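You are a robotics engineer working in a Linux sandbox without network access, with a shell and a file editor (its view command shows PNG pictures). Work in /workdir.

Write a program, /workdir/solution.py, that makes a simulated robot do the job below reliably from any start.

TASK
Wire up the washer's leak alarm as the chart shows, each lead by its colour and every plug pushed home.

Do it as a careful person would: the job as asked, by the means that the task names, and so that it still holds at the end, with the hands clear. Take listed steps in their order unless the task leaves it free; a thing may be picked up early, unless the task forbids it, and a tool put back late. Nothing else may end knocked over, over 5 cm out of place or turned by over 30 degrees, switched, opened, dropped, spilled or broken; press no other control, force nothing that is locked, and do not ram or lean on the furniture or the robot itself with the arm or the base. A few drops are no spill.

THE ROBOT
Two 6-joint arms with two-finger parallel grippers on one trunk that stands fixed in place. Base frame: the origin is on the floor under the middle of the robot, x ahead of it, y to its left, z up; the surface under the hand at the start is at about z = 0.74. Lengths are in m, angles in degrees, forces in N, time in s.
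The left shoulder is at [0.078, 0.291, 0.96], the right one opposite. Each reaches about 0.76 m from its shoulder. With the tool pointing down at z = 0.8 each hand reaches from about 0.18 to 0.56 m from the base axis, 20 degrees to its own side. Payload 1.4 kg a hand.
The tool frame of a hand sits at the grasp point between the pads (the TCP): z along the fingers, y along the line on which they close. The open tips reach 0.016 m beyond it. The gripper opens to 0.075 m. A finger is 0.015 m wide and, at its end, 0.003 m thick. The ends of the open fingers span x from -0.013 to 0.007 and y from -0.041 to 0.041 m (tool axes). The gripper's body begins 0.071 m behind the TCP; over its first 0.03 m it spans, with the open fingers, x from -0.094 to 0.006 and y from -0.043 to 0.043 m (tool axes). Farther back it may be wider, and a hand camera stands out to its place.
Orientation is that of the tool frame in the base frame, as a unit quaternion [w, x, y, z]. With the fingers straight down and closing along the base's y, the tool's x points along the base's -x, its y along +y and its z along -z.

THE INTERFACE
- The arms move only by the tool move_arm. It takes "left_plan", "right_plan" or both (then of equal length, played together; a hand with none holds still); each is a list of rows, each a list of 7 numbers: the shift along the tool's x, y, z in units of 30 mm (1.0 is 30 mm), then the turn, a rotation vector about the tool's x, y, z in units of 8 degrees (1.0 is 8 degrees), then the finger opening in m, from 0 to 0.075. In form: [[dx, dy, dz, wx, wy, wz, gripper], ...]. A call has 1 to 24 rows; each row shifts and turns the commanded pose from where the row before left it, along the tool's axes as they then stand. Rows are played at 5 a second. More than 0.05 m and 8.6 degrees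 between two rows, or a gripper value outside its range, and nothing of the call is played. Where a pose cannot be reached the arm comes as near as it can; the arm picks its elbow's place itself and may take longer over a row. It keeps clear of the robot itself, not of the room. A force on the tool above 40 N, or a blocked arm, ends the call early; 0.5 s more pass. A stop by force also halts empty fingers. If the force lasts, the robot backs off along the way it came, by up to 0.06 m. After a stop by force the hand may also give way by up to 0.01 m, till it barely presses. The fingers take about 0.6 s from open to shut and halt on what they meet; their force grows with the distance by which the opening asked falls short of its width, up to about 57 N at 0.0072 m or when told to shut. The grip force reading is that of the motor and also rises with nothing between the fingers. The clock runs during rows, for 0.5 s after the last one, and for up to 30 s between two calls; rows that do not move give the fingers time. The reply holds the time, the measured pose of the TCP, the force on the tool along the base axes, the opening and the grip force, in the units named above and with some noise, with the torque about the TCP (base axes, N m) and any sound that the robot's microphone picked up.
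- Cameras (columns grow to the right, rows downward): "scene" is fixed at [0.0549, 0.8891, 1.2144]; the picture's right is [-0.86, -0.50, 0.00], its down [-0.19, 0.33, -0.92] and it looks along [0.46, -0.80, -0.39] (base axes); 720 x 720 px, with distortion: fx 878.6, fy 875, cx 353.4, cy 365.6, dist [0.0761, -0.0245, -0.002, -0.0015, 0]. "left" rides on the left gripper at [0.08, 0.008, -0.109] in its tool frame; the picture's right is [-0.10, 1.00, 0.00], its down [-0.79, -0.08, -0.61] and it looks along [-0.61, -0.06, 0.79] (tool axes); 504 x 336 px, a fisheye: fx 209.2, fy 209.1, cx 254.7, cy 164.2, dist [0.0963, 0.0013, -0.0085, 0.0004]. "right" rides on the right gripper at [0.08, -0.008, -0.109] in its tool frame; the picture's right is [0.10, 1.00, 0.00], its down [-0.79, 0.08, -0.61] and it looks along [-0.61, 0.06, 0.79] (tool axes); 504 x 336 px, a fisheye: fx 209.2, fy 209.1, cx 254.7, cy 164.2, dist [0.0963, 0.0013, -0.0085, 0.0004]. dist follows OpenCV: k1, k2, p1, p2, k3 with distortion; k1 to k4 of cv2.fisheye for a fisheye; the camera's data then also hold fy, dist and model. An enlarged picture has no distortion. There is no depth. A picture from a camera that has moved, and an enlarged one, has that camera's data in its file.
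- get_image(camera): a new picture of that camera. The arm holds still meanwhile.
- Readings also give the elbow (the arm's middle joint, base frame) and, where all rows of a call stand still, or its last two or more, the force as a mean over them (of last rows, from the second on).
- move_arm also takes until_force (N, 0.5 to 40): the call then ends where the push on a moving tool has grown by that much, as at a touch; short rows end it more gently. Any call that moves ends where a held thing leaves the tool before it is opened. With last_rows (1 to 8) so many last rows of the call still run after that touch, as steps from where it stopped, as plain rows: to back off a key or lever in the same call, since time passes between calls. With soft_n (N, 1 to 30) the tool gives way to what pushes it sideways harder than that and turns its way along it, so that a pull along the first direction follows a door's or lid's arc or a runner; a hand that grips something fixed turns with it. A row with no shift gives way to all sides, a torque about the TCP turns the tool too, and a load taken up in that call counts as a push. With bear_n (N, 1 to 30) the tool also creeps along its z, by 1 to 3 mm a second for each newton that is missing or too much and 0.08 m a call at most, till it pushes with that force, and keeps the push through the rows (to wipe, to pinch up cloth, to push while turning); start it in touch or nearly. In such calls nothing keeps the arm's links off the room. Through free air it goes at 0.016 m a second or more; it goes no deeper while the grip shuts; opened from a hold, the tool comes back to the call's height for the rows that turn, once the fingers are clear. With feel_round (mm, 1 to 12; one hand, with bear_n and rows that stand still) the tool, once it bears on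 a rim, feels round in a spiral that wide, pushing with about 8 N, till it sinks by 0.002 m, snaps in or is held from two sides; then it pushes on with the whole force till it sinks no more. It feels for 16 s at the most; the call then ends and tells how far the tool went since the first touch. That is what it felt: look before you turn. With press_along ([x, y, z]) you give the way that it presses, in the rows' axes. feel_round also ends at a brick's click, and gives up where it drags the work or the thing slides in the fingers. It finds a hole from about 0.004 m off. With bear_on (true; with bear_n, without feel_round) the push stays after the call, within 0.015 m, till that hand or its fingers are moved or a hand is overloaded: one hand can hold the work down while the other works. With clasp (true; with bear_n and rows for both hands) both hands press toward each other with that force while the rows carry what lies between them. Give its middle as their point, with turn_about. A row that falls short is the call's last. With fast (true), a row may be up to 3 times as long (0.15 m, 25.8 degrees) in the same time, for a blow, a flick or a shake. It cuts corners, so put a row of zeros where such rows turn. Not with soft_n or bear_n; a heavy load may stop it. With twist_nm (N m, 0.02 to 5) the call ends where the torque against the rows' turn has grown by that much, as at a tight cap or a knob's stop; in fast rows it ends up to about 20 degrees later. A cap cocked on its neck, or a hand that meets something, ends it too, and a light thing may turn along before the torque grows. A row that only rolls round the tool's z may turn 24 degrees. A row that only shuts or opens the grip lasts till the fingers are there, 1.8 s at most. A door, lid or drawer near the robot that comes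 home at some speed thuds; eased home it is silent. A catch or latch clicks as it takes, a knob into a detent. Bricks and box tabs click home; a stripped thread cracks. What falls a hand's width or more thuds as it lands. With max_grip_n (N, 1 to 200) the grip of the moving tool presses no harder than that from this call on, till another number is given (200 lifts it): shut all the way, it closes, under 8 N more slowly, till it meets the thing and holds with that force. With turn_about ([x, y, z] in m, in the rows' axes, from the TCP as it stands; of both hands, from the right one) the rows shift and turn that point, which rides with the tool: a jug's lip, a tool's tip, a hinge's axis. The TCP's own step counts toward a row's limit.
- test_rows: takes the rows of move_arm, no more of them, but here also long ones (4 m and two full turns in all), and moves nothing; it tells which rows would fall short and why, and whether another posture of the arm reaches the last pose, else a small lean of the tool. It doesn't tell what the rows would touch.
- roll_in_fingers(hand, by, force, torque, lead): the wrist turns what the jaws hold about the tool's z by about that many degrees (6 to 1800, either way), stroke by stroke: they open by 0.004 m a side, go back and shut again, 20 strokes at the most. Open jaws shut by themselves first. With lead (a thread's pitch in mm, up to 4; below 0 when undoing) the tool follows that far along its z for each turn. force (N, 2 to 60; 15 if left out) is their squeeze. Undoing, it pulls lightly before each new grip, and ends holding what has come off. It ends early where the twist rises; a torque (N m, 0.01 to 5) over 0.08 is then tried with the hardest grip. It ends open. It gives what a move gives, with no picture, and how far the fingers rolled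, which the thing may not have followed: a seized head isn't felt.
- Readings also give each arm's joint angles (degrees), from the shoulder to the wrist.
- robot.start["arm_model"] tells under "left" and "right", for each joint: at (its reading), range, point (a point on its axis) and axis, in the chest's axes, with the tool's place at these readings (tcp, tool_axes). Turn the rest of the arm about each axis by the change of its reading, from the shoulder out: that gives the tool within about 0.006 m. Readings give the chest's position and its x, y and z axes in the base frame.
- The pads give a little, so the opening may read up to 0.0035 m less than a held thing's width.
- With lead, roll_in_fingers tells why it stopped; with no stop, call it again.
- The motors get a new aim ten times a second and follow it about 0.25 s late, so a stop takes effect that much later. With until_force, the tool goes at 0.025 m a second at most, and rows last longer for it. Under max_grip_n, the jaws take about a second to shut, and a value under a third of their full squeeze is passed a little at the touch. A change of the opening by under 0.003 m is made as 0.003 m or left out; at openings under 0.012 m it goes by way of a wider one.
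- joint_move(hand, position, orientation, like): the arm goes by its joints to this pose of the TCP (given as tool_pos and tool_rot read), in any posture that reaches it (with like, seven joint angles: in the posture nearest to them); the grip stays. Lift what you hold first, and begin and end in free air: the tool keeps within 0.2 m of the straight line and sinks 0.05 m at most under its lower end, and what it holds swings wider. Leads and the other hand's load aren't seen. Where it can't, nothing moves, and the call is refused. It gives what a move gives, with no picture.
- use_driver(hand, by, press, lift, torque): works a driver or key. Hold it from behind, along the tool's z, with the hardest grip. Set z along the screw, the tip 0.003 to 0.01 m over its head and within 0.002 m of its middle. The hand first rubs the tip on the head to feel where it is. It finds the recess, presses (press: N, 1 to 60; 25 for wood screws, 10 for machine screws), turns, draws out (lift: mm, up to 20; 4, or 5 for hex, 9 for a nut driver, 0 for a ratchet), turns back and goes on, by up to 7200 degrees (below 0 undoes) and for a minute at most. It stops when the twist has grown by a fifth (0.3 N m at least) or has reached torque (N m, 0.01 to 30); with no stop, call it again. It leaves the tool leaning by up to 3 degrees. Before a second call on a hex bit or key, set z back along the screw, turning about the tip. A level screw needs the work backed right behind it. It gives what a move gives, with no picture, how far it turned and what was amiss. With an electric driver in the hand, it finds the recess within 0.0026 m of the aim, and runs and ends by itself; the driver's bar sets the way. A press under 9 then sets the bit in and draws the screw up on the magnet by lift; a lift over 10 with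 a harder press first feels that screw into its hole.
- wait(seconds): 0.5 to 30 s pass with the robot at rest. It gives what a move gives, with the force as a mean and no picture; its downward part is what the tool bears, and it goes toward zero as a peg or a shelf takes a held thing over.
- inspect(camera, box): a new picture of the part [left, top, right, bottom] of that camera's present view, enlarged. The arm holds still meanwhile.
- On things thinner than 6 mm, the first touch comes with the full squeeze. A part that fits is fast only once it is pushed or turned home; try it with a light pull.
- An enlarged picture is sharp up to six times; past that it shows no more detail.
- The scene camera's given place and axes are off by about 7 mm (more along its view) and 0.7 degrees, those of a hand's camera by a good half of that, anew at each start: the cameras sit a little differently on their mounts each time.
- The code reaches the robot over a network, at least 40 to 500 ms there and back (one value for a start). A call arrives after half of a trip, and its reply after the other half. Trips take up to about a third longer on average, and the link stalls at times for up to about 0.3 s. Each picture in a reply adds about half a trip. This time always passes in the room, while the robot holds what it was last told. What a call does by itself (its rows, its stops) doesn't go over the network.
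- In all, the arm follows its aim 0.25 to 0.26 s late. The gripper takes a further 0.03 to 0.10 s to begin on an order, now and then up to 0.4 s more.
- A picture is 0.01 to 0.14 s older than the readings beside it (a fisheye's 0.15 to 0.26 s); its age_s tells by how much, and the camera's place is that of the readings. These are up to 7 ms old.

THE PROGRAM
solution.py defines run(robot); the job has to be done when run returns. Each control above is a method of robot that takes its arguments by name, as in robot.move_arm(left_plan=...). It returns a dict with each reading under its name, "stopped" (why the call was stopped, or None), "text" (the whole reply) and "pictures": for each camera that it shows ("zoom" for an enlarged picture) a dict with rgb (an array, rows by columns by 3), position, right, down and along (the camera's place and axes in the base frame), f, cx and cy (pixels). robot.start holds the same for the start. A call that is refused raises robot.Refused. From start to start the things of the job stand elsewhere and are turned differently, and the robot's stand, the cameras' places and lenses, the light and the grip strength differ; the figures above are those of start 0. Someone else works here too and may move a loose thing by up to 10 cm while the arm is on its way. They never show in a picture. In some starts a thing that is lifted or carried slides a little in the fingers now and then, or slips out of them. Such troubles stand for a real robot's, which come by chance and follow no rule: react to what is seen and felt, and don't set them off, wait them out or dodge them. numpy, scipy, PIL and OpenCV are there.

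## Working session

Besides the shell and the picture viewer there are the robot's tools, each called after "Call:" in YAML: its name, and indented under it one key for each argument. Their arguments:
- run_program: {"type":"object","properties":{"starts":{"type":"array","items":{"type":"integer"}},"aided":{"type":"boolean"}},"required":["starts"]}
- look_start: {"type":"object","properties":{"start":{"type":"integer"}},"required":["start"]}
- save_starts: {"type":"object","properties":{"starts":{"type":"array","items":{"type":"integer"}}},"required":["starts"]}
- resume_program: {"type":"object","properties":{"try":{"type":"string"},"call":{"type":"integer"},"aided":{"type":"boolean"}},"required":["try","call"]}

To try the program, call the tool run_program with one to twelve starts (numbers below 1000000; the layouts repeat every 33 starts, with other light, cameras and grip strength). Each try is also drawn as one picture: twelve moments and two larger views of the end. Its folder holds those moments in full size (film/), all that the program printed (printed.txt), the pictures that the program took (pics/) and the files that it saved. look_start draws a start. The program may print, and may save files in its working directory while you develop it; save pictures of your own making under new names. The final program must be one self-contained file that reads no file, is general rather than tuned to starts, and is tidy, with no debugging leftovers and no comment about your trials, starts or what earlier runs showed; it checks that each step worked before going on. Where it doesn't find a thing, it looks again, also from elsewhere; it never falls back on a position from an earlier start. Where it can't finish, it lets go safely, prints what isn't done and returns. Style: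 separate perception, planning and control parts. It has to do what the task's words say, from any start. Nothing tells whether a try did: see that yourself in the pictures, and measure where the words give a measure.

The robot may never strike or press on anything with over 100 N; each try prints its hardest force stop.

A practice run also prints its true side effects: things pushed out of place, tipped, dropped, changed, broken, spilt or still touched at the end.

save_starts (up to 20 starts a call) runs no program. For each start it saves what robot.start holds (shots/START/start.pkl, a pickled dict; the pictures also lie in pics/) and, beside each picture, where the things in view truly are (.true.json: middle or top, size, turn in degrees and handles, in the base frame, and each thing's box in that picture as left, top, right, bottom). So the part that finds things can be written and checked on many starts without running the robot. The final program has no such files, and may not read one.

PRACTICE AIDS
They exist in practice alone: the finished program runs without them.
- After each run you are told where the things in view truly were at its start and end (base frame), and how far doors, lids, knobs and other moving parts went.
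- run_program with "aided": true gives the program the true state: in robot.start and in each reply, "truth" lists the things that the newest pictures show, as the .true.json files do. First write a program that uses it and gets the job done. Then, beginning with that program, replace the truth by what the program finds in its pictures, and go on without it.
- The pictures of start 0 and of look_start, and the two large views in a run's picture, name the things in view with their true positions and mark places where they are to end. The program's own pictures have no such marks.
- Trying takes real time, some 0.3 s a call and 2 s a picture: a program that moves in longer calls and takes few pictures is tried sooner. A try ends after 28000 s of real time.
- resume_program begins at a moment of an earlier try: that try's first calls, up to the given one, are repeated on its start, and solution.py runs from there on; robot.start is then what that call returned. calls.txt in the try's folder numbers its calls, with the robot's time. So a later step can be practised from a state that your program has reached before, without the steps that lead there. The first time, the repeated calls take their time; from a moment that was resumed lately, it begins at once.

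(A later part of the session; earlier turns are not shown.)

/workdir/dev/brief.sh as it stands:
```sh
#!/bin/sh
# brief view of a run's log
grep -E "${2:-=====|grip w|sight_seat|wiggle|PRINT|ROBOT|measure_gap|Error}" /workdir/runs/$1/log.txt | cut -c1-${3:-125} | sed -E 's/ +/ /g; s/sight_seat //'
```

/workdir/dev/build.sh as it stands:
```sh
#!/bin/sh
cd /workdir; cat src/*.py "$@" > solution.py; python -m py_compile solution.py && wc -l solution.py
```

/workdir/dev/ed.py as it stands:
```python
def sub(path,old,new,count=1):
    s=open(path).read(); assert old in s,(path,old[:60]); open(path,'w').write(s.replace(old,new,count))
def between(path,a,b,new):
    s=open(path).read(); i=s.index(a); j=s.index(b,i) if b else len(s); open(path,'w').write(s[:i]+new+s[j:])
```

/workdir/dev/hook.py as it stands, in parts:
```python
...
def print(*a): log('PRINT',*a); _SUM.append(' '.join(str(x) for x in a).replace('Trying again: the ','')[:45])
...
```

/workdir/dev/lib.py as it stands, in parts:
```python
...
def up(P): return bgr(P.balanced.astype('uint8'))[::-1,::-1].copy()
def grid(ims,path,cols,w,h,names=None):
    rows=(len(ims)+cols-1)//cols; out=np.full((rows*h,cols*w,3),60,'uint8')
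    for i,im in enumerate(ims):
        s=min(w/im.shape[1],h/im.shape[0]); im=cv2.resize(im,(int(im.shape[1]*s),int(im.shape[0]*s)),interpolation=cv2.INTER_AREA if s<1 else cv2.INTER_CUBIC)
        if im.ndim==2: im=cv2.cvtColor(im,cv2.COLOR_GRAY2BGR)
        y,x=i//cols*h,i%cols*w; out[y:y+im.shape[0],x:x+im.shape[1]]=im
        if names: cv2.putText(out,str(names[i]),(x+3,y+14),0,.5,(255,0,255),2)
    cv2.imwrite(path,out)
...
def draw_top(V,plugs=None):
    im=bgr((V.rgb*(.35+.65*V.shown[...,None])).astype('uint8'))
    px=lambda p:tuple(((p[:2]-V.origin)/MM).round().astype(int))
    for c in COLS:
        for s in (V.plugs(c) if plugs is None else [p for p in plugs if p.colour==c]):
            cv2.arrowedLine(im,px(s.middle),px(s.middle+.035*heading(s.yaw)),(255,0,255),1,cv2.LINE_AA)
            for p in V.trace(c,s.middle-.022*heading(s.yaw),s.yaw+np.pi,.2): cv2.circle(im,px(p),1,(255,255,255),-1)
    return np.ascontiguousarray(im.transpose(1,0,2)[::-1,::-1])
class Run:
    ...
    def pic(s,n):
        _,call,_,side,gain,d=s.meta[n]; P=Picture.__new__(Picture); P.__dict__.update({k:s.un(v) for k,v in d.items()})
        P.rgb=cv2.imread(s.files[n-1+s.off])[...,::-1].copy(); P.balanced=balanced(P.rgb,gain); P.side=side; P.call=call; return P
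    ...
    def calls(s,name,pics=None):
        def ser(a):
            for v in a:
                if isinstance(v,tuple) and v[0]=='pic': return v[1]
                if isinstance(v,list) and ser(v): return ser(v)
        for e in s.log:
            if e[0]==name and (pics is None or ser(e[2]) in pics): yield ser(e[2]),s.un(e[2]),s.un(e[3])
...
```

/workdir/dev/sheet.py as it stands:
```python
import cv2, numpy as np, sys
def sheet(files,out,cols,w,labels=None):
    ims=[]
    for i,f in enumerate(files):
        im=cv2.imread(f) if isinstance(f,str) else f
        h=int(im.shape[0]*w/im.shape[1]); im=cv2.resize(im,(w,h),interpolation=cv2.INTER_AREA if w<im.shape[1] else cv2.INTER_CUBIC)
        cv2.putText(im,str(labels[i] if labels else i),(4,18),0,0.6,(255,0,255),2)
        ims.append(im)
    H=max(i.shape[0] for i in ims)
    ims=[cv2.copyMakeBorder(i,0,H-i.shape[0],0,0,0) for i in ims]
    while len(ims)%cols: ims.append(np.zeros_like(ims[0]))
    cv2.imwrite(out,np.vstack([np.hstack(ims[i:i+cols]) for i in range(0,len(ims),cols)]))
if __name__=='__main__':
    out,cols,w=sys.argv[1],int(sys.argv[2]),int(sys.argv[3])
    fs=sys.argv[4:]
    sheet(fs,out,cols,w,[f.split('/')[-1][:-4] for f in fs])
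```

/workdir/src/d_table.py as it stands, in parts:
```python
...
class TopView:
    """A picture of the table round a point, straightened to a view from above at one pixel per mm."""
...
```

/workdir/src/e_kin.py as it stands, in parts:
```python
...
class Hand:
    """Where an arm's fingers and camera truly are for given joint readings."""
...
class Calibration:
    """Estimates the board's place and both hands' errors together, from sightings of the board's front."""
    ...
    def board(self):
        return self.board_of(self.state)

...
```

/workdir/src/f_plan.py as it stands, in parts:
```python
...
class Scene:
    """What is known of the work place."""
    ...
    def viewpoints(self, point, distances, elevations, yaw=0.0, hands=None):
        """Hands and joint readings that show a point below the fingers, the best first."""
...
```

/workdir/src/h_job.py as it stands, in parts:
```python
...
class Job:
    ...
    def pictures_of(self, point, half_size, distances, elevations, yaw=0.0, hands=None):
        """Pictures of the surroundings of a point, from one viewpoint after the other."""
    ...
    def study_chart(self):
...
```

```bash
cd /workdir && cat > dev/t31.py <<'EOF'
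exec(open('/workdir/dev/lib.py').read())
st=pickle.load(open(f'shots/0/start.pkl','rb')); hands=[Hand(st,x) for x in('left','right')]
for bx,by in ((.535,.006),(.535,.056),(.485,.056),(.535,.156)):
    S=Scene(Calibration(hands,np.array([bx,by,0]))); B=S.board
    for y in (0,-.12,.12):
        print(bx,by,y,[f'{e}/{d}:'+''.join(h.side[0]+str(int(np.degrees(q[2]))) for h,q in S.viewpoints(B([.24,y,.11]),(d,),(e,))) for e in (20,26,32,40) for d in (.56,.5,.44)])
EOF
python dev/t31.py; grep -h read_chart runs/039*/log.txt; sed -n 1,80p src/d_wiring.py
```

```text
0.535 0.006 0 ['20/0.56:l80r77', '20/0.5:l78r75', '20/0.44:l72r68', '26/0.56:l51', '26/0.5:l50', '26/0.44:', '32/0.56:', '32/0.5:', '32/0.44:', '40/0.56:', '40/0.5:', '40/0.44:']
0.535 0.006 -0.12 ['20/0.56:r102', '20/0.5:r100', '20/0.44:r94', '26/0.56:r79', '26/0.5:r78', '26/0.44:r73', '32/0.56:', '32/0.5:', '32/0.44:', '40/0.56:', '40/0.5:', '40/0.44:']
0.535 0.006 0.12 ['20/0.56:l104', '20/0.5:l101', '20/0.44:l96', '26/0.56:l81', '26/0.5:l80', '26/0.44:l75', '32/0.56:l48', '32/0.5:l48', '32/0.44:', '40/0.56:', '40/0.5:', '40/0.44:']
0.535 0.056 0 ['20/0.56:l92r60', '20/0.5:l89r58', '20/0.44:l84r49', '26/0.56:l67', '26/0.5:l66', '26/0.44:l60', '32/0.56:', '32/0.5:', '32/0.44:', '40/0.56:', '40/0.5:', '40/0.44:']
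0.535 0.056 -0.12 ['20/0.56:r93l57', '20/0.5:r91l54', '20/0.44:r85', '26/0.56:r69', '26/0.5:r68', '26/0.44:r62', '32/0.56:', '32/0.5:', '32/0.44:', '40/0.56:', '40/0.5:', '40/0.44:']
0.535 0.056 0.12 ['20/0.56:l110', '20/0.5:l107', '20/0.44:l102', '26/0.56:l88', '26/0.5:l86', '26/0.44:l82', '32/0.56:l58', '32/0.5:l58', '32/0.44:l54', '40/0.56:', '40/0.5:', '40/0.44:']
0.485 0.056 0 ['20/0.56:l96r65', '20/0.5:l96r66', '20/0.44:l93r63', '26/0.56:l74', '26/0.5:l76', '26/0.44:l74', '32/0.56:', '32/0.5:', '32/0.44:', '40/0.56:', '40/0.5:', '40/0.44:']
0.485 0.056 -0.12 ['20/0.56:r97l62', '20/0.5:r98l63', '20/0.44:r95l60', '26/0.56:r76', '26/0.5:r78', '26/0.44:r76', '32/0.56:', '32/0.5:r48', '32/0.44:', '40/0.56:', '40/0.5:', '40/0.44:']
0.485 0.056 0.12 ['20/0.56:l114', '20/0.5:l114', '20/0.44:l111', '26/0.56:l94', '26/0.5:l95', '26/0.44:l93', '32/0.56:l69', '32/0.5:l72', '32/0.44:l71', '40/0.56:', '40/0.5:', '40/0.44:']
0.535 0.156 0 ['20/0.56:l107', '20/0.5:l105', '20/0.44:l99', '26/0.56:l85', '26/0.5:l84', '26/0.44:l79', '32/0.56:l55', '32/0.5:l55', '32/0.44:l50', '40/0.56:', '40/0.5:', '40/0.44:']
0.535 0.156 -0.12 ['20/0.56:l87r68', '20/0.5:l85r65', '20/0.44:l79r58', '26/0.56:l62', '26/0.5:l60', '26/0.44:l54', '32/0.56:', '32/0.5:', '32/0.44:', '40/0.56:', '40/0.5:', '40/0.44:']
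0.535 0.156 0.12 ['20/0.56:l116', '20/0.5:l113', '20/0.44:l108', '26/0.56:l94', '26/0.5:l93', '26/0.44:l88', '32/0.56:l67', '32/0.5:l67', '32/0.44:l63', '40/0.56:', '40/0.5:', '40/0.44:']
[20 p9]   read_chart [ 0.6782 -0.045   0.74  ] True
[19 p9]   read_chart [ 0.6548 -0.0265  0.74  ] True
[19 p9]   read_chart [ 0.7022 -0.0987  0.74  ] True
[19 p9]   read_chart [0.6188 0.1908 0.74  ] True
[19 p9]   read_chart [ 0.6993 -0.0316  0.74  ] True
# ======================================================================================
# Perception: the chart
# ======================================================================================


def chart_points(ys, zs):
    """Points (m) of the sheet: a row of them for each z (mm)."""
    return np.stack(np.broadcast_arrays(0.0, np.asarray(ys)[None], np.asarray(zs)[:, None]), -1) * MM


LINKS = chart_points(np.linspace(*LINK_ENDS, 7), CHART_ROWS)
LINK_PATTERN = [(0.6, LINKS), (0.4, chart_points(np.add.outer(LINK_ENDS, (-6, 6)).ravel(), CHART_ROWS)),
                (-1.0, chart_points(np.add.outer(LINK_ENDS, (-5, 0, 5)).ravel(), CHART_ROWS[1:] - 20))]


def locate_chart(picture, board):
    """The pose of the chart that stands behind the board, from its five links; None if it is not seen."""
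    ink = np.max([likeness(picture.balanced, colour) for colour in COLOURS], 0) * (1 - hidden_parts(picture, []))
    best, spans = np.array([0.19, 0.0, 0.0]), np.array([0.16, 0.33, 0.27])
    for steps, blur in (((0.008, 0.01, 0.045), 0.004), ((0.002, 0.003, 0.012), 0.002)):
        smooth = cv2.GaussianBlur(ink.astype(np.float32), (0, 0), blur * picture.focal[0] / 0.5)
        xs, ys, yaws = (np.arange(b - span, b + span, step) for b, span, step in zip(best, spans, steps))
        places = np.array(list(product(xs, ys, [-SOCKET_HEIGHT * MM])))
        scores = np.zeros((len(yaws), len(places)))
        for row, yaw in zip(scores, yaws):
            for weight, points in LINK_PATTERN:
                turned = points.reshape(-1, 3) @ (rot(UP * yaw) @ rot([0, CHART_LEAN, 0])).T
                uv = picture.pixels((picture.pose.inv @ board)(places[:, None] + turned))
                row += weight * (sample(smooth, uv) * picture.inside(uv)).mean(1)
        turn, place = np.unravel_index(scores.argmax(), scores.shape)
        best, spans = np.r_[places[place, :2], yaws[turn]], 2.5 * np.array(steps)
    chart = board @ Pose(rot(UP * best[2]) @ rot([0, CHART_LEAN, 0]), places[place])
    return chart if scores.max() > 0.4 else None


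def draw_word(socket, widest):
    """A socket's name as the chart prints it, white on black, at two pixels per mm."""
    (first, first_width), (last, last_width) = socket.letters[0], socket.letters[-1]
    left, right = first - first_width / 2, last + last_width / 2
    scale = 8 * min(WORD_HEIGHT / socket.text_height, widest / (right - left))
    height = round(socket.text_height * scale)
    ink = np.zeros((height, round((right - left) * scale) + 2), np.float32)
    for letter, (offset, width) in zip(socket.label, socket.letters):
        start, columns = round((offset - width / 2 - left) * scale), round(width * scale)
        ink[:, start:start + columns] = draw_letter(letter, columns, height)
    ink = np.pad(ink, ((20, 20), (max(round(8 * widest) - ink.shape[1], 0) // 2 + 8,) * 2))
    return cv2.GaussianBlur(cv2.resize(ink, None, fx=0.25, fy=0.25, interpolation=cv2.INTER_AREA), (0, 0), 1.2)


def assign(names, scores, least):
    """A different name for each row of scores; None unless each is the row's best and good enough."""
    rows, columns = linear_sum_assignment(scores, maximize=True)
    plain = (columns == scores.argmax(1)).all() and scores[rows, columns].min() > least
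    return [names[column] for column in columns] if plain else None


def read_chart(picture, chart):
    """For each colour, the two sockets that the chart joins with it; None where it cannot be read."""
    def seen(points):
        return sample(picture.balanced, picture.pixels(picture.pose.inv(chart(points))))

    ends = seen(chart_points(np.add.outer(LINK_ENDS, (-4, 0, 4)).ravel(), CHART_ROWS))
    colours = assign(COLOURS, np.column_stack([likeness(ends, colour).mean(1) for colour in COLOURS]), 0.5)
    columns = []
    for (middle, widest), own in zip(CHART_COLUMNS, (True, False)):
        names = [name for name in SOCKETS if name.startswith("controller") == own]
        words = [draw_word(SOCKETS[name], widest) for name in names]
        across = middle - np.arange(-widest / 2 - 9, widest / 2 + 9, 0.5)
        boxes = [-seen(chart_points(across, z - np.arange(-18, 18, 0.5))).mean(-1) for z in CHART_ROWS]
        scores = [[cv2.matchTemplate(box, word, cv2.TM_CCOEFF_NORMED).max() for word in words] for box in boxes]
        columns.append(assign(names, np.array(scores), 0.5))
    return dict(zip(colours, zip(*columns))) if colours and all(columns) else None
```

```bash
cd /workdir && python - <<'EOF'
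exec(open('/workdir/dev/ed.py').read())
between('src/h_job.py','    def study_chart(','                chart = locate_chart','''    def study_chart(self):
        for y in (0.0, -0.12, 0.12):
            middle = self.scene.board([0.24, y, 0.11])
            for arm, picture in self.pictures_of(middle, (0.05, 0.36, 0.14), (0.5, 0.44), (32, 26, 22)):
''')
EOF
dev/build.sh dev/hook.py; python dev/replay.py 039_12 2>&1 | tail -3
```

```text
2267 solution.py
039_12 418 conne bla 0.00 0.00 CON r [ 0.64 -0.36] y20 t30 b0.00 controller power x0.3
039_12 471 shift bla 0.00 SHIFT l [ 0.29 -0.09] y-104 t15 b0.00 > [ 0.41 -0.08]
039_12 489 conne bla 0.00 CON r [ 0.41 -0.08] y-24 t30 b0.00 battery x0.0
```

Call:
run_program:
  starts: [4,11,5,3,15,16]
  aided: true

```text
start 4: the program ran to its end; ended at 999 s after 722 calls; force stops 0; side effects: none; picture: runs/042_start4/film.png
truly, at the start (base frame, m): blue lead middle [0.361, 0.125, 0.743]; blue plug middle [0.477, 0.162, 0.747], turned -94.0 degrees; blue plug middle [0.468, 0.07, 0.747], turned -96.0 degrees; red lead middle [0.646, 0.507, 0.743]; red plug middle [0.763, 0.477, 0.747], turned -126.0 degrees; red plug middle [0.709, 0.403, 0.747], turned -126.0 degrees; yellow lead middle [0.276, 0.071, 0.743]; yellow plug middle [0.398, 0.059, 0.747], turned -114.0 degrees; yellow plug middle [0.354, -0.018, 0.747], turned -118.0 degrees; green lead middle [0.366, 0.17, 0.744]; green plug middle [0.483, 0.196, 0.747], turned -97.0 degrees; green plug middle [0.472, 0.114, 0.747], turned -100.0 degrees; black lead middle [0.394, -0.332, 0.743]; black plug middle [0.498, -0.274, 0.747], turned -83.0 degrees; black plug middle [0.508, -0.365, 0.747], turned -83.0 degrees
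truly, at the end (base frame, m): blue lead middle [0.417, 0.258, 0.76]; blue plug middle [0.524, 0.332, 0.778], turned -90.0 degrees; blue plug middle [0.524, 0.186, 0.778], turned -90.0 degrees; red lead middle [0.413, 0.199, 0.758]; red plug middle [0.523, 0.25, 0.778], turned -90.0 degrees; red plug middle [0.523, 0.146, 0.778], turned -90.0 degrees; yellow lead middle [0.427, 0.021, 0.762]; yellow plug middle [0.524, 0.106, 0.778], turned -89.0 degrees; yellow plug middle [0.524, -0.037, 0.778], turned -90.0 degrees; green lead middle [0.436, -0.053, 0.759]; green plug middle [0.522, 0.066, 0.778], turned -91.0 degrees; green plug middle [0.524, -0.193, 0.778], turned -90.0 degrees; black lead middle [0.416, -0.045, 0.76]; black plug middle [0.522, 0.026, 0.778], turned -89.0 degrees; black plug middle [0.522, -0.115, 0.778], turned -90.0 degrees
pushes 20!, 20!, 16!, 13!, 16!, 16!, 16!, 16!, 16!, 13!, home 10 | shift yellow | shift green | left arm did not get where it was sent | shift green | shift red | shift blue | All leads are plugged in as the chart shows.

start 11: the program ran to its end; ended at 737 s after 610 calls; force stops 0; side effects: none; picture: runs/042_start11/film.png
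truly, at the start (base frame, m): blue lead middle [0.308, 0.303, 0.744]; blue plug middle [0.436, 0.307, 0.747], turned -105.0 degrees; blue plug middle [0.392, 0.224, 0.747], turned -110.0 degrees; red lead middle [0.56, 0.474, 0.743]; red plug middle [0.652, 0.543, 0.747], turned -69.0 degrees; red plug middle [0.684, 0.457, 0.747], turned -69.0 degrees; yellow lead middle [0.285, 0.055, 0.743]; yellow plug middle [0.4, 0.092, 0.747], turned -94.0 degrees; yellow plug middle [0.393, 0.001, 0.747], turned -94.0 degrees; green lead middle [0.362, 0.242, 0.743]; green plug middle [0.483, 0.235, 0.747], turned -115.0 degrees; green plug middle [0.441, 0.152, 0.747], turned -116.0 degrees; black lead middle [0.51, -0.359, 0.743]; black plug middle [0.586, -0.268, 0.747], turned -62.0 degrees; black plug middle [0.629, -0.349, 0.747], turned -62.0 degrees
truly, at the end (base frame, m): blue lead middle [0.418, 0.31, 0.755]; blue plug middle [0.524, 0.382, 0.778], turned -90.0 degrees; blue plug middle [0.524, 0.236, 0.778], turned -90.0 degrees; red lead middle [0.422, 0.239, 0.775]; red plug middle [0.524, 0.196, 0.778], turned -90.0 degrees; red plug middle [0.524, 0.3, 0.778], turned 89.0 degrees; yellow lead middle [0.416, 0.081, 0.759]; yellow plug middle [0.524, 0.156, 0.778], turned -90.0 degrees; yellow plug middle [0.524, 0.013, 0.778], turned -90.0 degrees; green lead middle [0.457, -0.029, 0.764]; green plug middle [0.524, -0.143, 0.778], turned -91.0 degrees; green plug middle [0.524, 0.116, 0.778], turned -89.0 degrees; black lead middle [0.435, 0.013, 0.761]; black plug middle [0.522, -0.065, 0.778], turned -91.0 degrees; black plug middle [0.522, 0.076, 0.777], turned -89.0 degrees
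pushes 16!, 16!, 13!, 13!, 13!, 16!, 16!, 16!, 16!, 13!, home 10 | shift green | shift green | shift red | shift black | All leads are plugged in as the chart shows.

start 5: the program ran to its end; ended at 1244 s after 844 calls; force stops 0; side effects: none; picture: runs/042_start5/film.png
truly, at the start (base frame, m): blue lead middle [0.278, 0.084, 0.746]; blue plug middle [0.377, 0.149, 0.747], turned 133.0 degrees; blue plug middle [0.363, 0.055, 0.747], turned 58.0 degrees; red lead middle [0.559, 0.409, 0.743]; red plug middle [0.658, 0.448, 0.747], turned -77.0 degrees; red plug middle [0.678, 0.358, 0.747], turned -77.0 degrees; yellow lead middle [0.278, -0.131, 0.743]; yellow plug middle [0.35, -0.034, 0.747], turned -59.0 degrees; yellow plug middle [0.398, -0.113, 0.747], turned -59.0 degrees; green lead middle [0.296, 0.155, 0.743]; green plug middle [0.413, 0.199, 0.747], turned -86.0 degrees; green plug middle [0.4, 0.13, 0.747], turned -78.0 degrees; black lead middle [0.424, -0.303, 0.743]; black plug middle [0.543, -0.308, 0.747], turned -115.0 degrees; black plug middle [0.504, -0.391, 0.747], turned -115.0 degrees
truly, at the end (base frame, m): blue lead middle [0.386, 0.253, 0.761]; blue plug middle [0.473, 0.332, 0.778], turned 91.0 degrees; blue plug middle [0.474, 0.186, 0.778], turned 89.0 degrees; red lead middle [0.373, 0.182, 0.774]; red plug middle [0.474, 0.146, 0.778], turned -90.0 degrees; red plug middle [0.474, 0.25, 0.778], turned 90.0 degrees; yellow lead middle [0.377, 0.068, 0.759]; yellow plug middle [0.474, 0.106, 0.778], turned -90.0 degrees; yellow plug middle [0.474, -0.037, 0.778], turned -90.0 degrees; green lead middle [0.384, -0.062, 0.76]; green plug middle [0.473, 0.066, 0.778], turned -90.0 degrees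; green plug middle [0.474, -0.193, 0.778], turned -91.0 degrees; black lead middle [0.37, -0.066, 0.766]; black plug middle [0.44, -0.198, 0.747], turned 33.0 degrees; black plug middle [0.472, 0.026, 0.778], turned -90.0 degrees
pushes 20!, 13!, 13!, 16!, 16!, 16!, 20!, 13!, 20!, home 9 | shift blue | left arm did not get where it was sent | shift blue | shift blue | shift green | shift red | shift red | black lead cannot be taken | black lead cannot be taken | black lead cannot be taken | black lead cannot be taken | black lead cannot be taken | black lead cannot be taken | black lead cannot be taken | black lead cannot be taken | black lead cannot be taken | black lead cannot be

start 3: the program ran to its end; ended at 838 s after 663 calls; force stops 0; side effects: none; picture: runs/042_start3/film.png
truly, at the start (base frame, m): blue lead middle [0.285, 0.028, 0.743]; blue plug middle [0.378, 0.106, 0.747], turned -72.0 degrees; blue plug middle [0.406, 0.019, 0.747], turned -72.0 degrees; red lead middle [0.371, 0.402, 0.743]; red plug middle [0.491, 0.422, 0.747], turned -103.0 degrees; red plug middle [0.47, 0.333, 0.747], turned -103.0 degrees; yellow lead middle [0.352, -0.142, 0.743]; yellow plug middle [0.459, -0.086, 0.747], turned -85.0 degrees; yellow plug middle [0.468, -0.177, 0.747], turned -85.0 degrees; green lead middle [0.356, 0.09, 0.744]; green plug middle [0.443, 0.174, 0.747], turned -69.0 degrees; green plug middle [0.477, 0.088, 0.747], turned -69.0 degrees; black lead middle [0.637, -0.434, 0.743]; black plug middle [0.703, -0.334, 0.747], turned -56.0 degrees; black plug middle [0.754, -0.411, 0.747], turned -56.0 degrees
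truly, at the end (base frame, m): blue lead middle [0.418, 0.196, 0.76]; blue plug middle [0.524, 0.282, 0.778], turned -89.0 degrees; blue plug middle [0.524, 0.136, 0.778], turned -90.0 degrees; red lead middle [0.422, 0.169, 0.758]; red plug middle [0.524, 0.2, 0.778], turned -91.0 degrees; red plug middle [0.524, 0.096, 0.778], turned -90.0 degrees; yellow lead middle [0.416, -0.015, 0.759]; yellow plug middle [0.524, 0.056, 0.778], turned -90.0 degrees; yellow plug middle [0.524, -0.087, 0.778], turned -90.0 degrees; green lead middle [0.438, -0.104, 0.765]; green plug middle [0.524, -0.243, 0.778], turned -90.0 degrees; green plug middle [0.524, 0.016, 0.778], turned -92.0 degrees; black lead middle [0.416, -0.095, 0.761]; black plug middle [0.521, -0.024, 0.778], turned -89.0 degrees; black plug middle [0.522, -0.165, 0.779], turned -90.0 degrees
pushes 13!, 16!, 13!, 13!, 16!, 16!, 13!, 13!, 13!, 16!, home 10 | shift blue | shift blue | shift black | fingers did not get a clean hold | shift black | All leads are plugged in as the chart shows.

start 15: the program ran to its end; ended at 1149 s after 651 calls; force stops 0; side effects: none; picture: runs/042_start15/film.png
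truly, at the start (base frame, m): blue lead middle [0.275, 0.218, 0.743]; blue plug middle [0.378, 0.278, 0.747], turned -82.0 degrees; blue plug middle [0.393, 0.188, 0.747], turned -85.0 degrees; red lead middle [0.339, 0.427, 0.743]; red plug middle [0.4, 0.531, 0.747], turned -53.0 degrees; red plug middle [0.456, 0.457, 0.747], turned -53.0 degrees; yellow lead middle [0.242, -0.099, 0.743]; yellow plug middle [0.349, -0.042, 0.747], turned -84.0 degrees; yellow plug middle [0.358, -0.133, 0.747], turned -84.0 degrees; green lead middle [0.309, 0.119, 0.743]; green plug middle [0.428, 0.145, 0.747], turned -97.0 degrees; green plug middle [0.41, 0.055, 0.747], turned -101.0 degrees; black lead middle [0.521, -0.28, 0.743]; black plug middle [0.64, -0.254, 0.747], turned -105.0 degrees; black plug middle [0.617, -0.343, 0.747], turned -105.0 degrees
truly, at the end (base frame, m): blue lead middle [0.367, 0.258, 0.759]; blue plug middle [0.474, 0.332, 0.778], turned -90.0 degrees; blue plug middle [0.474, 0.186, 0.778], turned -90.0 degrees; red lead middle [0.364, 0.196, 0.759]; red plug middle [0.473, 0.25, 0.778], turned -90.0 degrees; red plug middle [0.474, 0.146, 0.778], turned -90.0 degrees; yellow lead middle [0.366, 0.034, 0.759]; yellow plug middle [0.474, 0.106, 0.778], turned -90.0 degrees; yellow plug middle [0.474, -0.037, 0.778], turned -90.0 degrees; green lead middle [0.383, -0.063, 0.763]; green plug middle [0.474, 0.066, 0.778], turned -89.0 degrees; green plug middle [0.474, -0.193, 0.778], turned -91.0 degrees; black lead middle [0.371, -0.047, 0.771]; black plug middle [0.471, -0.115, 0.777], turned 102.0 degrees; black plug middle [0.471, 0.026, 0.778], turned -89.0 degrees
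pushes 13!, 16!, 16!, 13!, 20!, 13!, 16!, 16!, 16!, 16!, home 10 | shift green | shift black | All leads are plugged in as the chart shows.

start 16: the program ran to its end; ended at 760 s after 571 calls; force stops 0; side effects: none; picture: runs/042_start16/film.png
truly, at the start (base frame, m): blue lead middle [0.325, 0.149, 0.743]; blue plug middle [0.436, 0.196, 0.747], turned -90.0 degrees; blue plug middle [0.437, 0.104, 0.747], turned -90.0 degrees; red lead middle [0.378, 0.486, 0.743]; red plug middle [0.499, 0.49, 0.747], turned -111.0 degrees; red plug middle [0.466, 0.404, 0.747], turned -111.0 degrees; yellow lead middle [0.325, -0.133, 0.743]; yellow plug middle [0.423, -0.063, 0.747], turned -77.0 degrees; yellow plug middle [0.444, -0.152, 0.747], turned -77.0 degrees; green lead middle [0.359, 0.013, 0.743]; green plug middle [0.467, 0.067, 0.747], turned -86.0 degrees; green plug middle [0.473, -0.025, 0.747], turned -86.0 degrees; black lead middle [0.575, -0.386, 0.743]; black plug middle [0.672, -0.317, 0.747], turned -77.0 degrees; black plug middle [0.692, -0.407, 0.747], turned -77.0 degrees
truly, at the end (base frame, m): blue lead middle [0.416, 0.209, 0.759]; blue plug middle [0.523, 0.282, 0.778], turned -90.0 degrees; blue plug middle [0.524, 0.136, 0.778], turned -90.0 degrees; red lead middle [0.414, 0.147, 0.759]; red plug middle [0.524, 0.2, 0.778], turned -90.0 degrees; red plug middle [0.524, 0.096, 0.778], turned -90.0 degrees; yellow lead middle [0.416, -0.016, 0.758]; yellow plug middle [0.524, 0.056, 0.778], turned -90.0 degrees; yellow plug middle [0.523, -0.087, 0.778], turned -90.0 degrees; green lead middle [0.434, -0.11, 0.761]; green plug middle [0.524, 0.016, 0.778], turned -90.0 degrees; green plug middle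 [0.524, -0.243, 0.778], turned -91.0 degrees; black lead middle [0.416, -0.094, 0.759]; black plug middle [0.522, -0.024, 0.778], turned -90.0 degrees; black plug middle [0.521, -0.165, 0.777], turned -89.0 degrees
pushes 13!, 16!, 16!, 16!, 13!, 16!, 16!, 16!, 13!, 20!, home 10 | shift green | shift black | All leads are plugged in as the chart shows.
```

```bash
cd /workdir && dev/brief.sh 042_start5 "=====|grip w|PRINT|ROBOT|survey|far_end|Error" 170 | sed -n 1,75p
```

```text
[21 p10] survey [0.34 0.23] gre 0.408,0.124 12 s1.42 c0.03; gre 0.421,0.193 4 s1.42 c0.00; blu 0.383,0.143 44 s1.39 c0.18; blu 0.369,0.049 -32 s1.38 c0.00
[24 p11] survey [ 0.34 -0.03] gre 0.402,0.122 12 s1.44 c0.00; gre 0.415,0.190 4 s1.43 c0.05; yel 0.352,-0.041 32 s1.40 c0.00; blu 0.380,0.142 44 s1.40 c0.02; yel 0.401,
[24 p11] connect ===== yellow -> controller siren left [ 0.352 -0.041] yaw 32 tilt 30 behind 0.000
[32 p13] grip w 12.5 z 21.0 F [-0.2, 0.3, 4.9]
[72 p32] survey [ 0.35 -0.06] gre 0.403,0.119 12 s1.44 c0.26; yel 0.404,-0.116 -40 s1.39 c0.00; blu 0.381,0.140 44 s1.38 c0.05; blu 0.365,0.047 -28 s1.37 c0.00
[72 p32] connect ===== yellow -> siren right [ 0.404 -0.116] yaw -40 tilt 30 behind 0.000
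[79 p34] grip w 12.5 z 18.9 F [-0.5, 0.0, 4.4]
[163 p65] survey [0.34 0.09] gre 0.422,0.195 4 s1.44 c0.00; gre 0.407,0.125 12 s1.42 c0.00; blu 0.384,0.144 40 s1.39 c0.04; blu 0.368,0.050 -32 s1.37 c0.00
[163 p65] connect ===== blue -> cold valve left [0.384 0.144] yaw 40 tilt 30 behind 0.000
[170 p67] grip w 12.5 z 19.7 F [0.5, 0.8, 6.4]
[203 p80] survey [0.33 0.12] gre 0.421,0.197 4 s1.42 c0.00; gre 0.406,0.127 12 s1.41 c0.00; blu 0.372,0.078 -48 s1.24 c0.13
[203 p80] shift ===== blue left [0.372 0.078] yaw -48 tilt 15 behind 0.000 TO [0.366 0.239] yaw -18 plug [0.37 0.24]
[209 p82] grip w 12.5 z 25.2 F [-0.8, 0.9, 6.4]
[213 p82] PRINT Trying again: the left arm did not get where it was sent
[219 p83] survey [0.34 0.08] gre 0.420,0.198 4 s1.41 c0.00; blu 0.368,0.163 -52 s1.41 c0.14; gre 0.393,0.120 0 s1.00 c0.20
[219 p83] shift ===== blue left [0.332 0.211] yaw -56 tilt 15 behind 0.060 TO [0.347 0.252] yaw 4 plug [0.41 0.26]
[227 p85] grip w 2.3 z 19.3 F [-1.2, -0.3, 7.2]
[236 p86] survey [0.36 0.21] gre 0.421,0.193 0 s1.43 c0.00; blu 0.433,0.248 -68 s1.38 c0.01; gre 0.403,0.123 12 s1.17 c0.22
[236 p86] shift ===== blue left [0.417 0.285] yaw -28 tilt 30 behind 0.040 TO [0.331 0.316] yaw -28 plug [0.35 0.28]
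[243 p88] grip w 1.7 z 18.0 F [-0.5, -0.1, 1.2]
[252 p89] survey [0.36 0.26] gre 0.422,0.193 0 s1.42 c0.00; blu 0.388,0.253 -96 s1.35 c0.00; gre 0.401,0.123 8 s1.23 c0.23
[252 p89] connect ===== blue -> controller cold left [0.388 0.253] yaw -96 tilt 30 behind 0.000
[259 p91] grip w 12.5 z 18.7 F [-1.4, 1.7, 7.8]
[296 p106] survey [0.38 0.16] gre 0.416,0.192 0 s1.35 c0.28; gre 0.403,0.123 12 s1.10 c0.21
[298 p107] survey [0.34 0.1 ] gre 0.418,0.196 0 s1.42 c0.25
[298 p107] shift ===== green left [0.354 0.114] yaw 7 tilt 15 behind 0.050 TO [0.357 0.07 ] yaw 7 plug [0.41 0.08]
[305 p109] grip w 2.0 z 19.8 F [0.7, -0.3, 2.7]
[314 p110] survey [0.37 0.1 ] gre 0.415,0.194 4 s1.42 c0.23; gre 0.410,0.078 8 s1.41 c0.00
[314 p110] connect ===== green -> sensor right [0.41 0.078] yaw 8 tilt 30 behind 0.000
[322 p112] grip w 12.5 z 20.7 F [-0.9, -1.2, 4.0]
[364 p129] survey [0.36 0.1 ] gre 0.404,0.077 48 s1.40 c0.02
[364 p129] connect ===== green -> controller sensor left [0.404 0.077] yaw 48 tilt 30 behind 0.000
[371 p131] grip w 12.5 z 20.8 F [-0.9, 0.6, 3.9]
[417 p150] survey [0.34 0.23] 
[419 p151] survey [0.34 0.1 ] 
[421 p152] survey [0.37 0.5 ] 
[423 p153] survey [0.62 0.52] red 0.670,0.429 12 s1.41 c0.02; red 0.690,0.338 12 s1.34 c0.17
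[423 p153] shift ===== red left [0.631 0.422] yaw 3 tilt 37 behind 0.040 TO [0.571 0.47 ] yaw 3 plug [0.61 0.48]
[430 p155] grip w 1.7 z 17.4 F [-3.8, -0.6, 2.4]
[439 p156] survey [0.61 0.45] red 0.609,0.471 24 s1.42 c0.00; red 0.671,0.349 8 s1.42 c0.06
[439 p156] connect ===== red -> controller hot left [0.609 0.471] yaw 24 tilt 30 behind 0.000
[447 p158] grip w 12.2 z 18.4 F [0.0, 1.2, 4.5]
[497 p181] survey [0.56 0.3 ] red 0.459,0.342 20 s1.34 c0.10
[497 p181] shift ===== red left [0.404 0.318] yaw 41 tilt 30 behind 0.060 TO [0.374 0.331] yaw 71 plug [0.41 0.38]
[508 p184] grip w 1.2 z 17.0 F [-0.8, 0.2, 6.5]
[517 p185] survey [0.4 0.37] red 0.404,0.368 48 s1.40 c0.00
[517 p185] connect ===== red -> hot valve left [0.404 0.368] yaw 48 tilt 30 behind 0.000
[524 p187] grip w 12.5 z 17.4 F [-1.4, -1.4, 5.9]
[557 p200] survey [ 0.34 -0.03] 
[559 p201] survey [ 0.36 -0.32] 
[561 p202] survey [ 0.61 -0.34] bla 0.504,-0.403 -24 s1.35 c0.00; bla 0.544,-0.321 -24 s1.35 c0.00
[561 p202] connect ===== black -> controller power right [ 0.504 -0.403] yaw -24 tilt 30 behind 0.000
[568 p204] grip w 12.5 z 16.7 F [-1.6, 0.1, 1.7]
[618 p225] survey [ 0.46 -0.24] bla 0.441,-0.208 -56 s0.92 c0.36
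[620 p226] survey [ 0.36 -0.32] 
[622 p227] survey [ 0.61 -0.34] bla 0.443,-0.213 -52 s1.09 c0.25
[624 p228] survey [ 0.34 -0.03] bla 0.442,-0.194 -48 s0.95 c0.29
[627 p229] survey [0.36 0.02] bla 0.440,-0.200 -56 s1.26 c0.26
[627 p229] far_end NONE
[627 p229] PRINT Trying again: the black lead cannot be taken
[630 p230] survey [ 0.41 -0.2 ] bla 0.444,-0.208 -56 s0.81 c0.35
[632 p231] survey [ 0.36 -0.32] 
[634 p232] survey [ 0.34 -0.03] bla 0.441,-0.195 -44 s0.99 c0.30
[636 p233] survey [ 0.61 -0.34] bla 0.443,-0.213 -52 s1.09 c0.25
[639 p234] survey [0.36 0.02] bla 0.439,-0.200 -56 s1.26 c0.24
[639 p234] far_end NONE
[639 p234] PRINT Trying again: the black lead cannot be taken
[642 p235] survey [ 0.41 -0.2 ] 
[644 p236] survey [ 0.36 -0.32] 
[646 p237] survey [ 0.34 -0.03] bla 0.442,-0.198 -48 s1.03 c0.21
[648 p238] survey [ 0.61 -0.34] bla 0.443,-0.213 -52 s1.05 c0.26
[651 p239] survey [0.36 0.02] bla 0.441,-0.200 -52 s1.24 c0.25
[651 p239] far_end NONE
[651 p239] PRINT Trying again: the black lead cannot be taken
[654 p240] survey [ 0.41 -0.2 ] 
```

```bash
cd /workdir && dev/brief.sh 042_start15 "=====|grip w|sight_seat|wiggle|PRINT|ROBOT|measure_gap|TRUE|Error" 150 | tail -32; ls runs/042_start15/film runs/042_start5/film | tr '\n' ' '
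```

```text
[581 p225] grip w 1.9 z 19.5 F [0.8, -0.8, 6.1]
[590 p226] connect ===== black -> battery right [ 0.389 -0.212] yaw -80 tilt 30 behind 0.000
[597 p228] grip w 12.9 z 18.7 F [-0.8, 0.9, 8.1]
[598 p228] TRUE [0.374, -0.217, 0.748] yaw 100.0 tilt 90 [0.739, 0.756]
[603 p229] TRUE [0.442, -0.116, 0.78] yaw 183.0 tilt 91 [0.771, 0.79]
[604 p231] front [-28.1 -0.6 0.1] tip [-0.6 0.1] yp [0. 0.]
[607 p231] TRUE [0.462, -0.122, 0.781] yaw 183.0 tilt 91 [0.772, 0.79]
[608 p233] front [-8.2 -6.1 1.2] tip [-6.1 1.2] yp [-0. -0.1]
[613 p233] TRUE [0.46, -0.116, 0.779] yaw 183.0 tilt 91 [0.769, 0.788]
[614 p235] front [-11.8 -0.4 -0.3] tip [-0.4 -0.3] yp [-0.4 0. ]
[615 p235] wiggle F 6.0 [] encgap 6.0 w 12.9
[616 p235] TRUE [0.466, -0.115, 0.778] yaw 184.0 tilt 91 [0.768, 0.787]
[617 p237] front [-6.1 0.6 -1.6] tip [ 0.6 -1.6] yp [ 0.1 -0.1]
[618 p237] wiggle F 13 [] encgap 3.9 w 12.9
[619 p237] TRUE [0.468, -0.115, 0.778] yaw 184.0 tilt 91 [0.768, 0.787]
[620 p239] front [-4.3 0.6 -0.8] tip [0.7 0.2] yp [ 0.6 -5.9]
[621 p239] wiggle F 16 [] encgap 4.0 w 12.9
[622 p239] TRUE [0.468, -0.115, 0.78] yaw 167.0 tilt 85 [0.769, 0.791]
[623 p241] front [-3.8 0.7 -0.7] tip [ 0.8 -1.8] yp [0.7 6.4]
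[624 p241] wiggle F 16 ['snap'] encgap 1.1 w 12.9
[629 p242] measure_gap 1.2
[631 p243] measure_gap -0.2
[633 p244] measure_gap 1.2
[635 p245] measure_gap 0.4
[638 p246] measure_gap 0.7
[640 p247] measure_gap -0.2
[642 p248] measure_gap 0.5
[644 p249] measure_gap -0.1
[646 p250] measure_gap -0.1
[648 p251] measure_gap 1.4
[650 p252] measure_gap 0.1
[651 p252] PRINT All leads are plugged in as the chart shows.
runs/042_start15/film: 00_0s.png 01_38s.png 02_77s.png 03_130s.png 04_185s.png 05_266s.png 06_371s.png 07_523s.png 08_684s.png 09_851s.png 10_995s.png 11_1149s.png  runs/042_start5/film: 00_0s.png 01_35s.png 02_89s.png 03_127s.png 04_199s.png 05_283s.png 06_439s.png 07_604s.png 08_748s.png 09_879s.png 10_1087s.png 11_1244s.png 
```

```bash
cd /workdir && python - <<'EOF'
exec(open('/workdir/dev/lib.py').read())
R=Run('042_start5'); ims=[];names=[]
for n,a,_ in R.calls('__init__',(202,225,227,228,229)):
    if a[3]>.1:
        V=TopView(*a[1:]); ims.append(draw_top(V)); names.append(n)
ims.append(up(R.pic(225))); names.append('raw 225')
grid(ims,'view/a.png',3,520,480,names)
EOF
```

```text
(no output)
```

View /workdir/view/a.png

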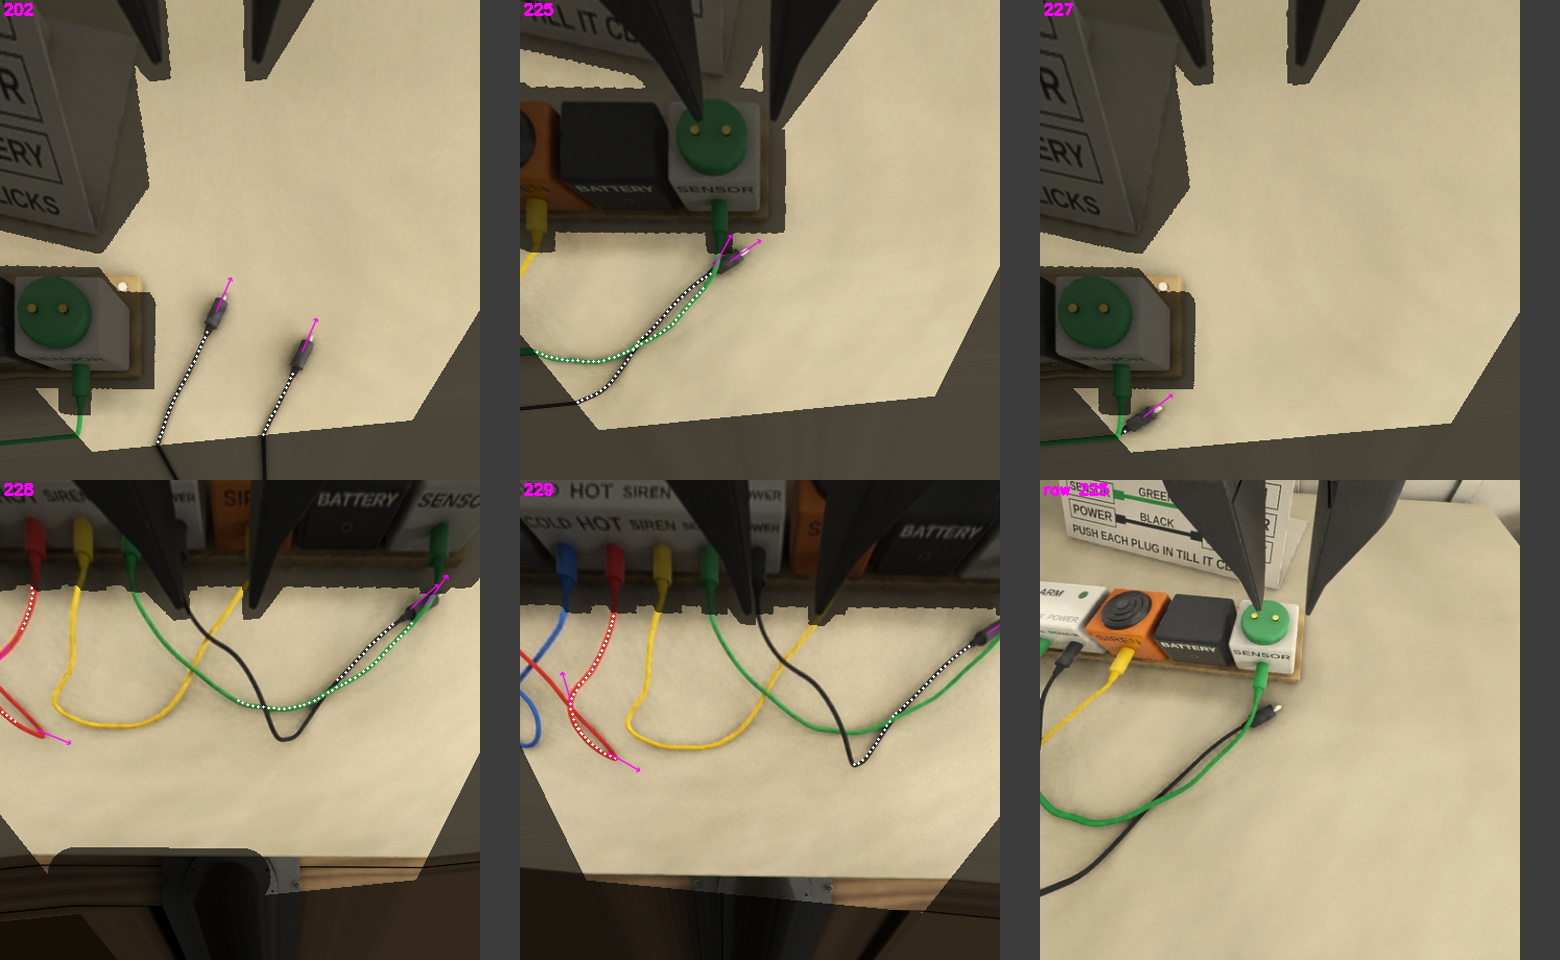

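```bash
cd /workdir && dev/brief.sh 042_start4 "=====|grip w|PRINT|ROBOT|Error" 150 | sed -n 1,26p; sed -n 207,215p runs/042_start5/calls.txt; python dev/act.py 042_5:203,219,236,252 $(grep -E "shift =====" runs/042_start4/log.txt | sed -E 's/\[([0-9]+) .*/\1/' | tr '\n' ',' | sed 's/,$//; s/^/042_4:/')
```

```text
[24 p11] connect ===== yellow -> siren right [ 0.355 -0.018] yaw -28 tilt 30 behind 0.000
[31 p13] grip w 12.2 z 18.6 F [0.9, -0.1, 2.7]
[85 p38] shift ===== yellow left [0.369 0.054] yaw 17 tilt 15 behind 0.050 TO [ 0.4 -0.004] yaw 17 plug [0.45 0.01]
[92 p40] grip w 1.6 z 21.7 F [-0.3, 0.6, 5.5]
[101 p41] connect ===== yellow -> controller siren left [0.454 0.012] yaw 16 tilt 30 behind 0.000
[108 p43] grip w 12.4 z 21.0 F [-0.5, 0.5, 3.8]
[170 p70] connect ===== green -> controller sensor left [0.481 0.197] yaw -8 tilt 30 behind 0.000
[177 p72] grip w 12.4 z 17.3 F [-1.5, 0.5, 5.7]
[244 p100] shift ===== green left [0.431 0.097] yaw 12 tilt 15 behind 0.040 TO [0.39 0.034] yaw -18 plug [0.43 0.02]
[253 p102] grip w 1.6 z 23.2 F [-1.6, 0.2, 4.9]
[256 p102] PRINT Trying again: the left arm did not get where it was sent
[262 p103] shift ===== green right [0.388 0.079] yaw 1 tilt 15 behind 0.090 TO [ 0.376 -0.048] yaw 54 plug [0.43 0.02]
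[272 p105] grip w 3.8 z 20.0 F [0.2, 0.2, 2.8]
[282 p106] connect ===== green -> sensor right [0.476 0.059] yaw 36 tilt 30 behind 0.000
[292 p108] grip w 12.7 z 17.9 F [-1.0, -1.2, 6.5]
[332 p124] shift ===== red left [0.594 0.558] yaw 26 tilt 37 behind 0.190 TO [0.338 0.458] yaw 2 plug [0.53 0.47]
[341 p126] grip w 0.0 z 15.4 F [-1.4, -1.0, 2.4]
[345 p126] grip w 1.4 z 14.6 F [-2.9, -0.8, 3.4]
[354 p127] connect ===== red -> controller hot left [0.474 0.419] yaw 16 tilt 30 behind 0.000
[363 p129] grip w 12.2 z 16.1 F [0.4, 0.0, 3.1]
[410 p150] connect ===== red -> hot valve left [0.47 0.393] yaw 48 tilt 36 behind 0.000
[417 p152] grip w 12.4 z 16.1 F [-1.2, 0.0, 3.4]
[462 p172] connect ===== black -> controller power right [ 0.501 -0.276] yaw 8 tilt 30 behind 0.000
[470 p174] grip w 12.4 z 17.2 F [-1.8, 0.1, 2.9]
[522 p195] connect ===== black -> battery right [ 0.45 -0.244] yaw -56 tilt 30 behind 0.000
[529 p197] grip w 12.2 z 16.8 F [-2.4, -1.4, 5.0]
207 263.8 s inspect
208 265.5 s move_arm
209 266.7 s move_arm
210 267.5 s move_arm
211 270.6 s move_arm
212 272.8 s move_arm
213 273.7 s joint_move
214 276.2 s move_arm
215 277.2 s move_arm
```

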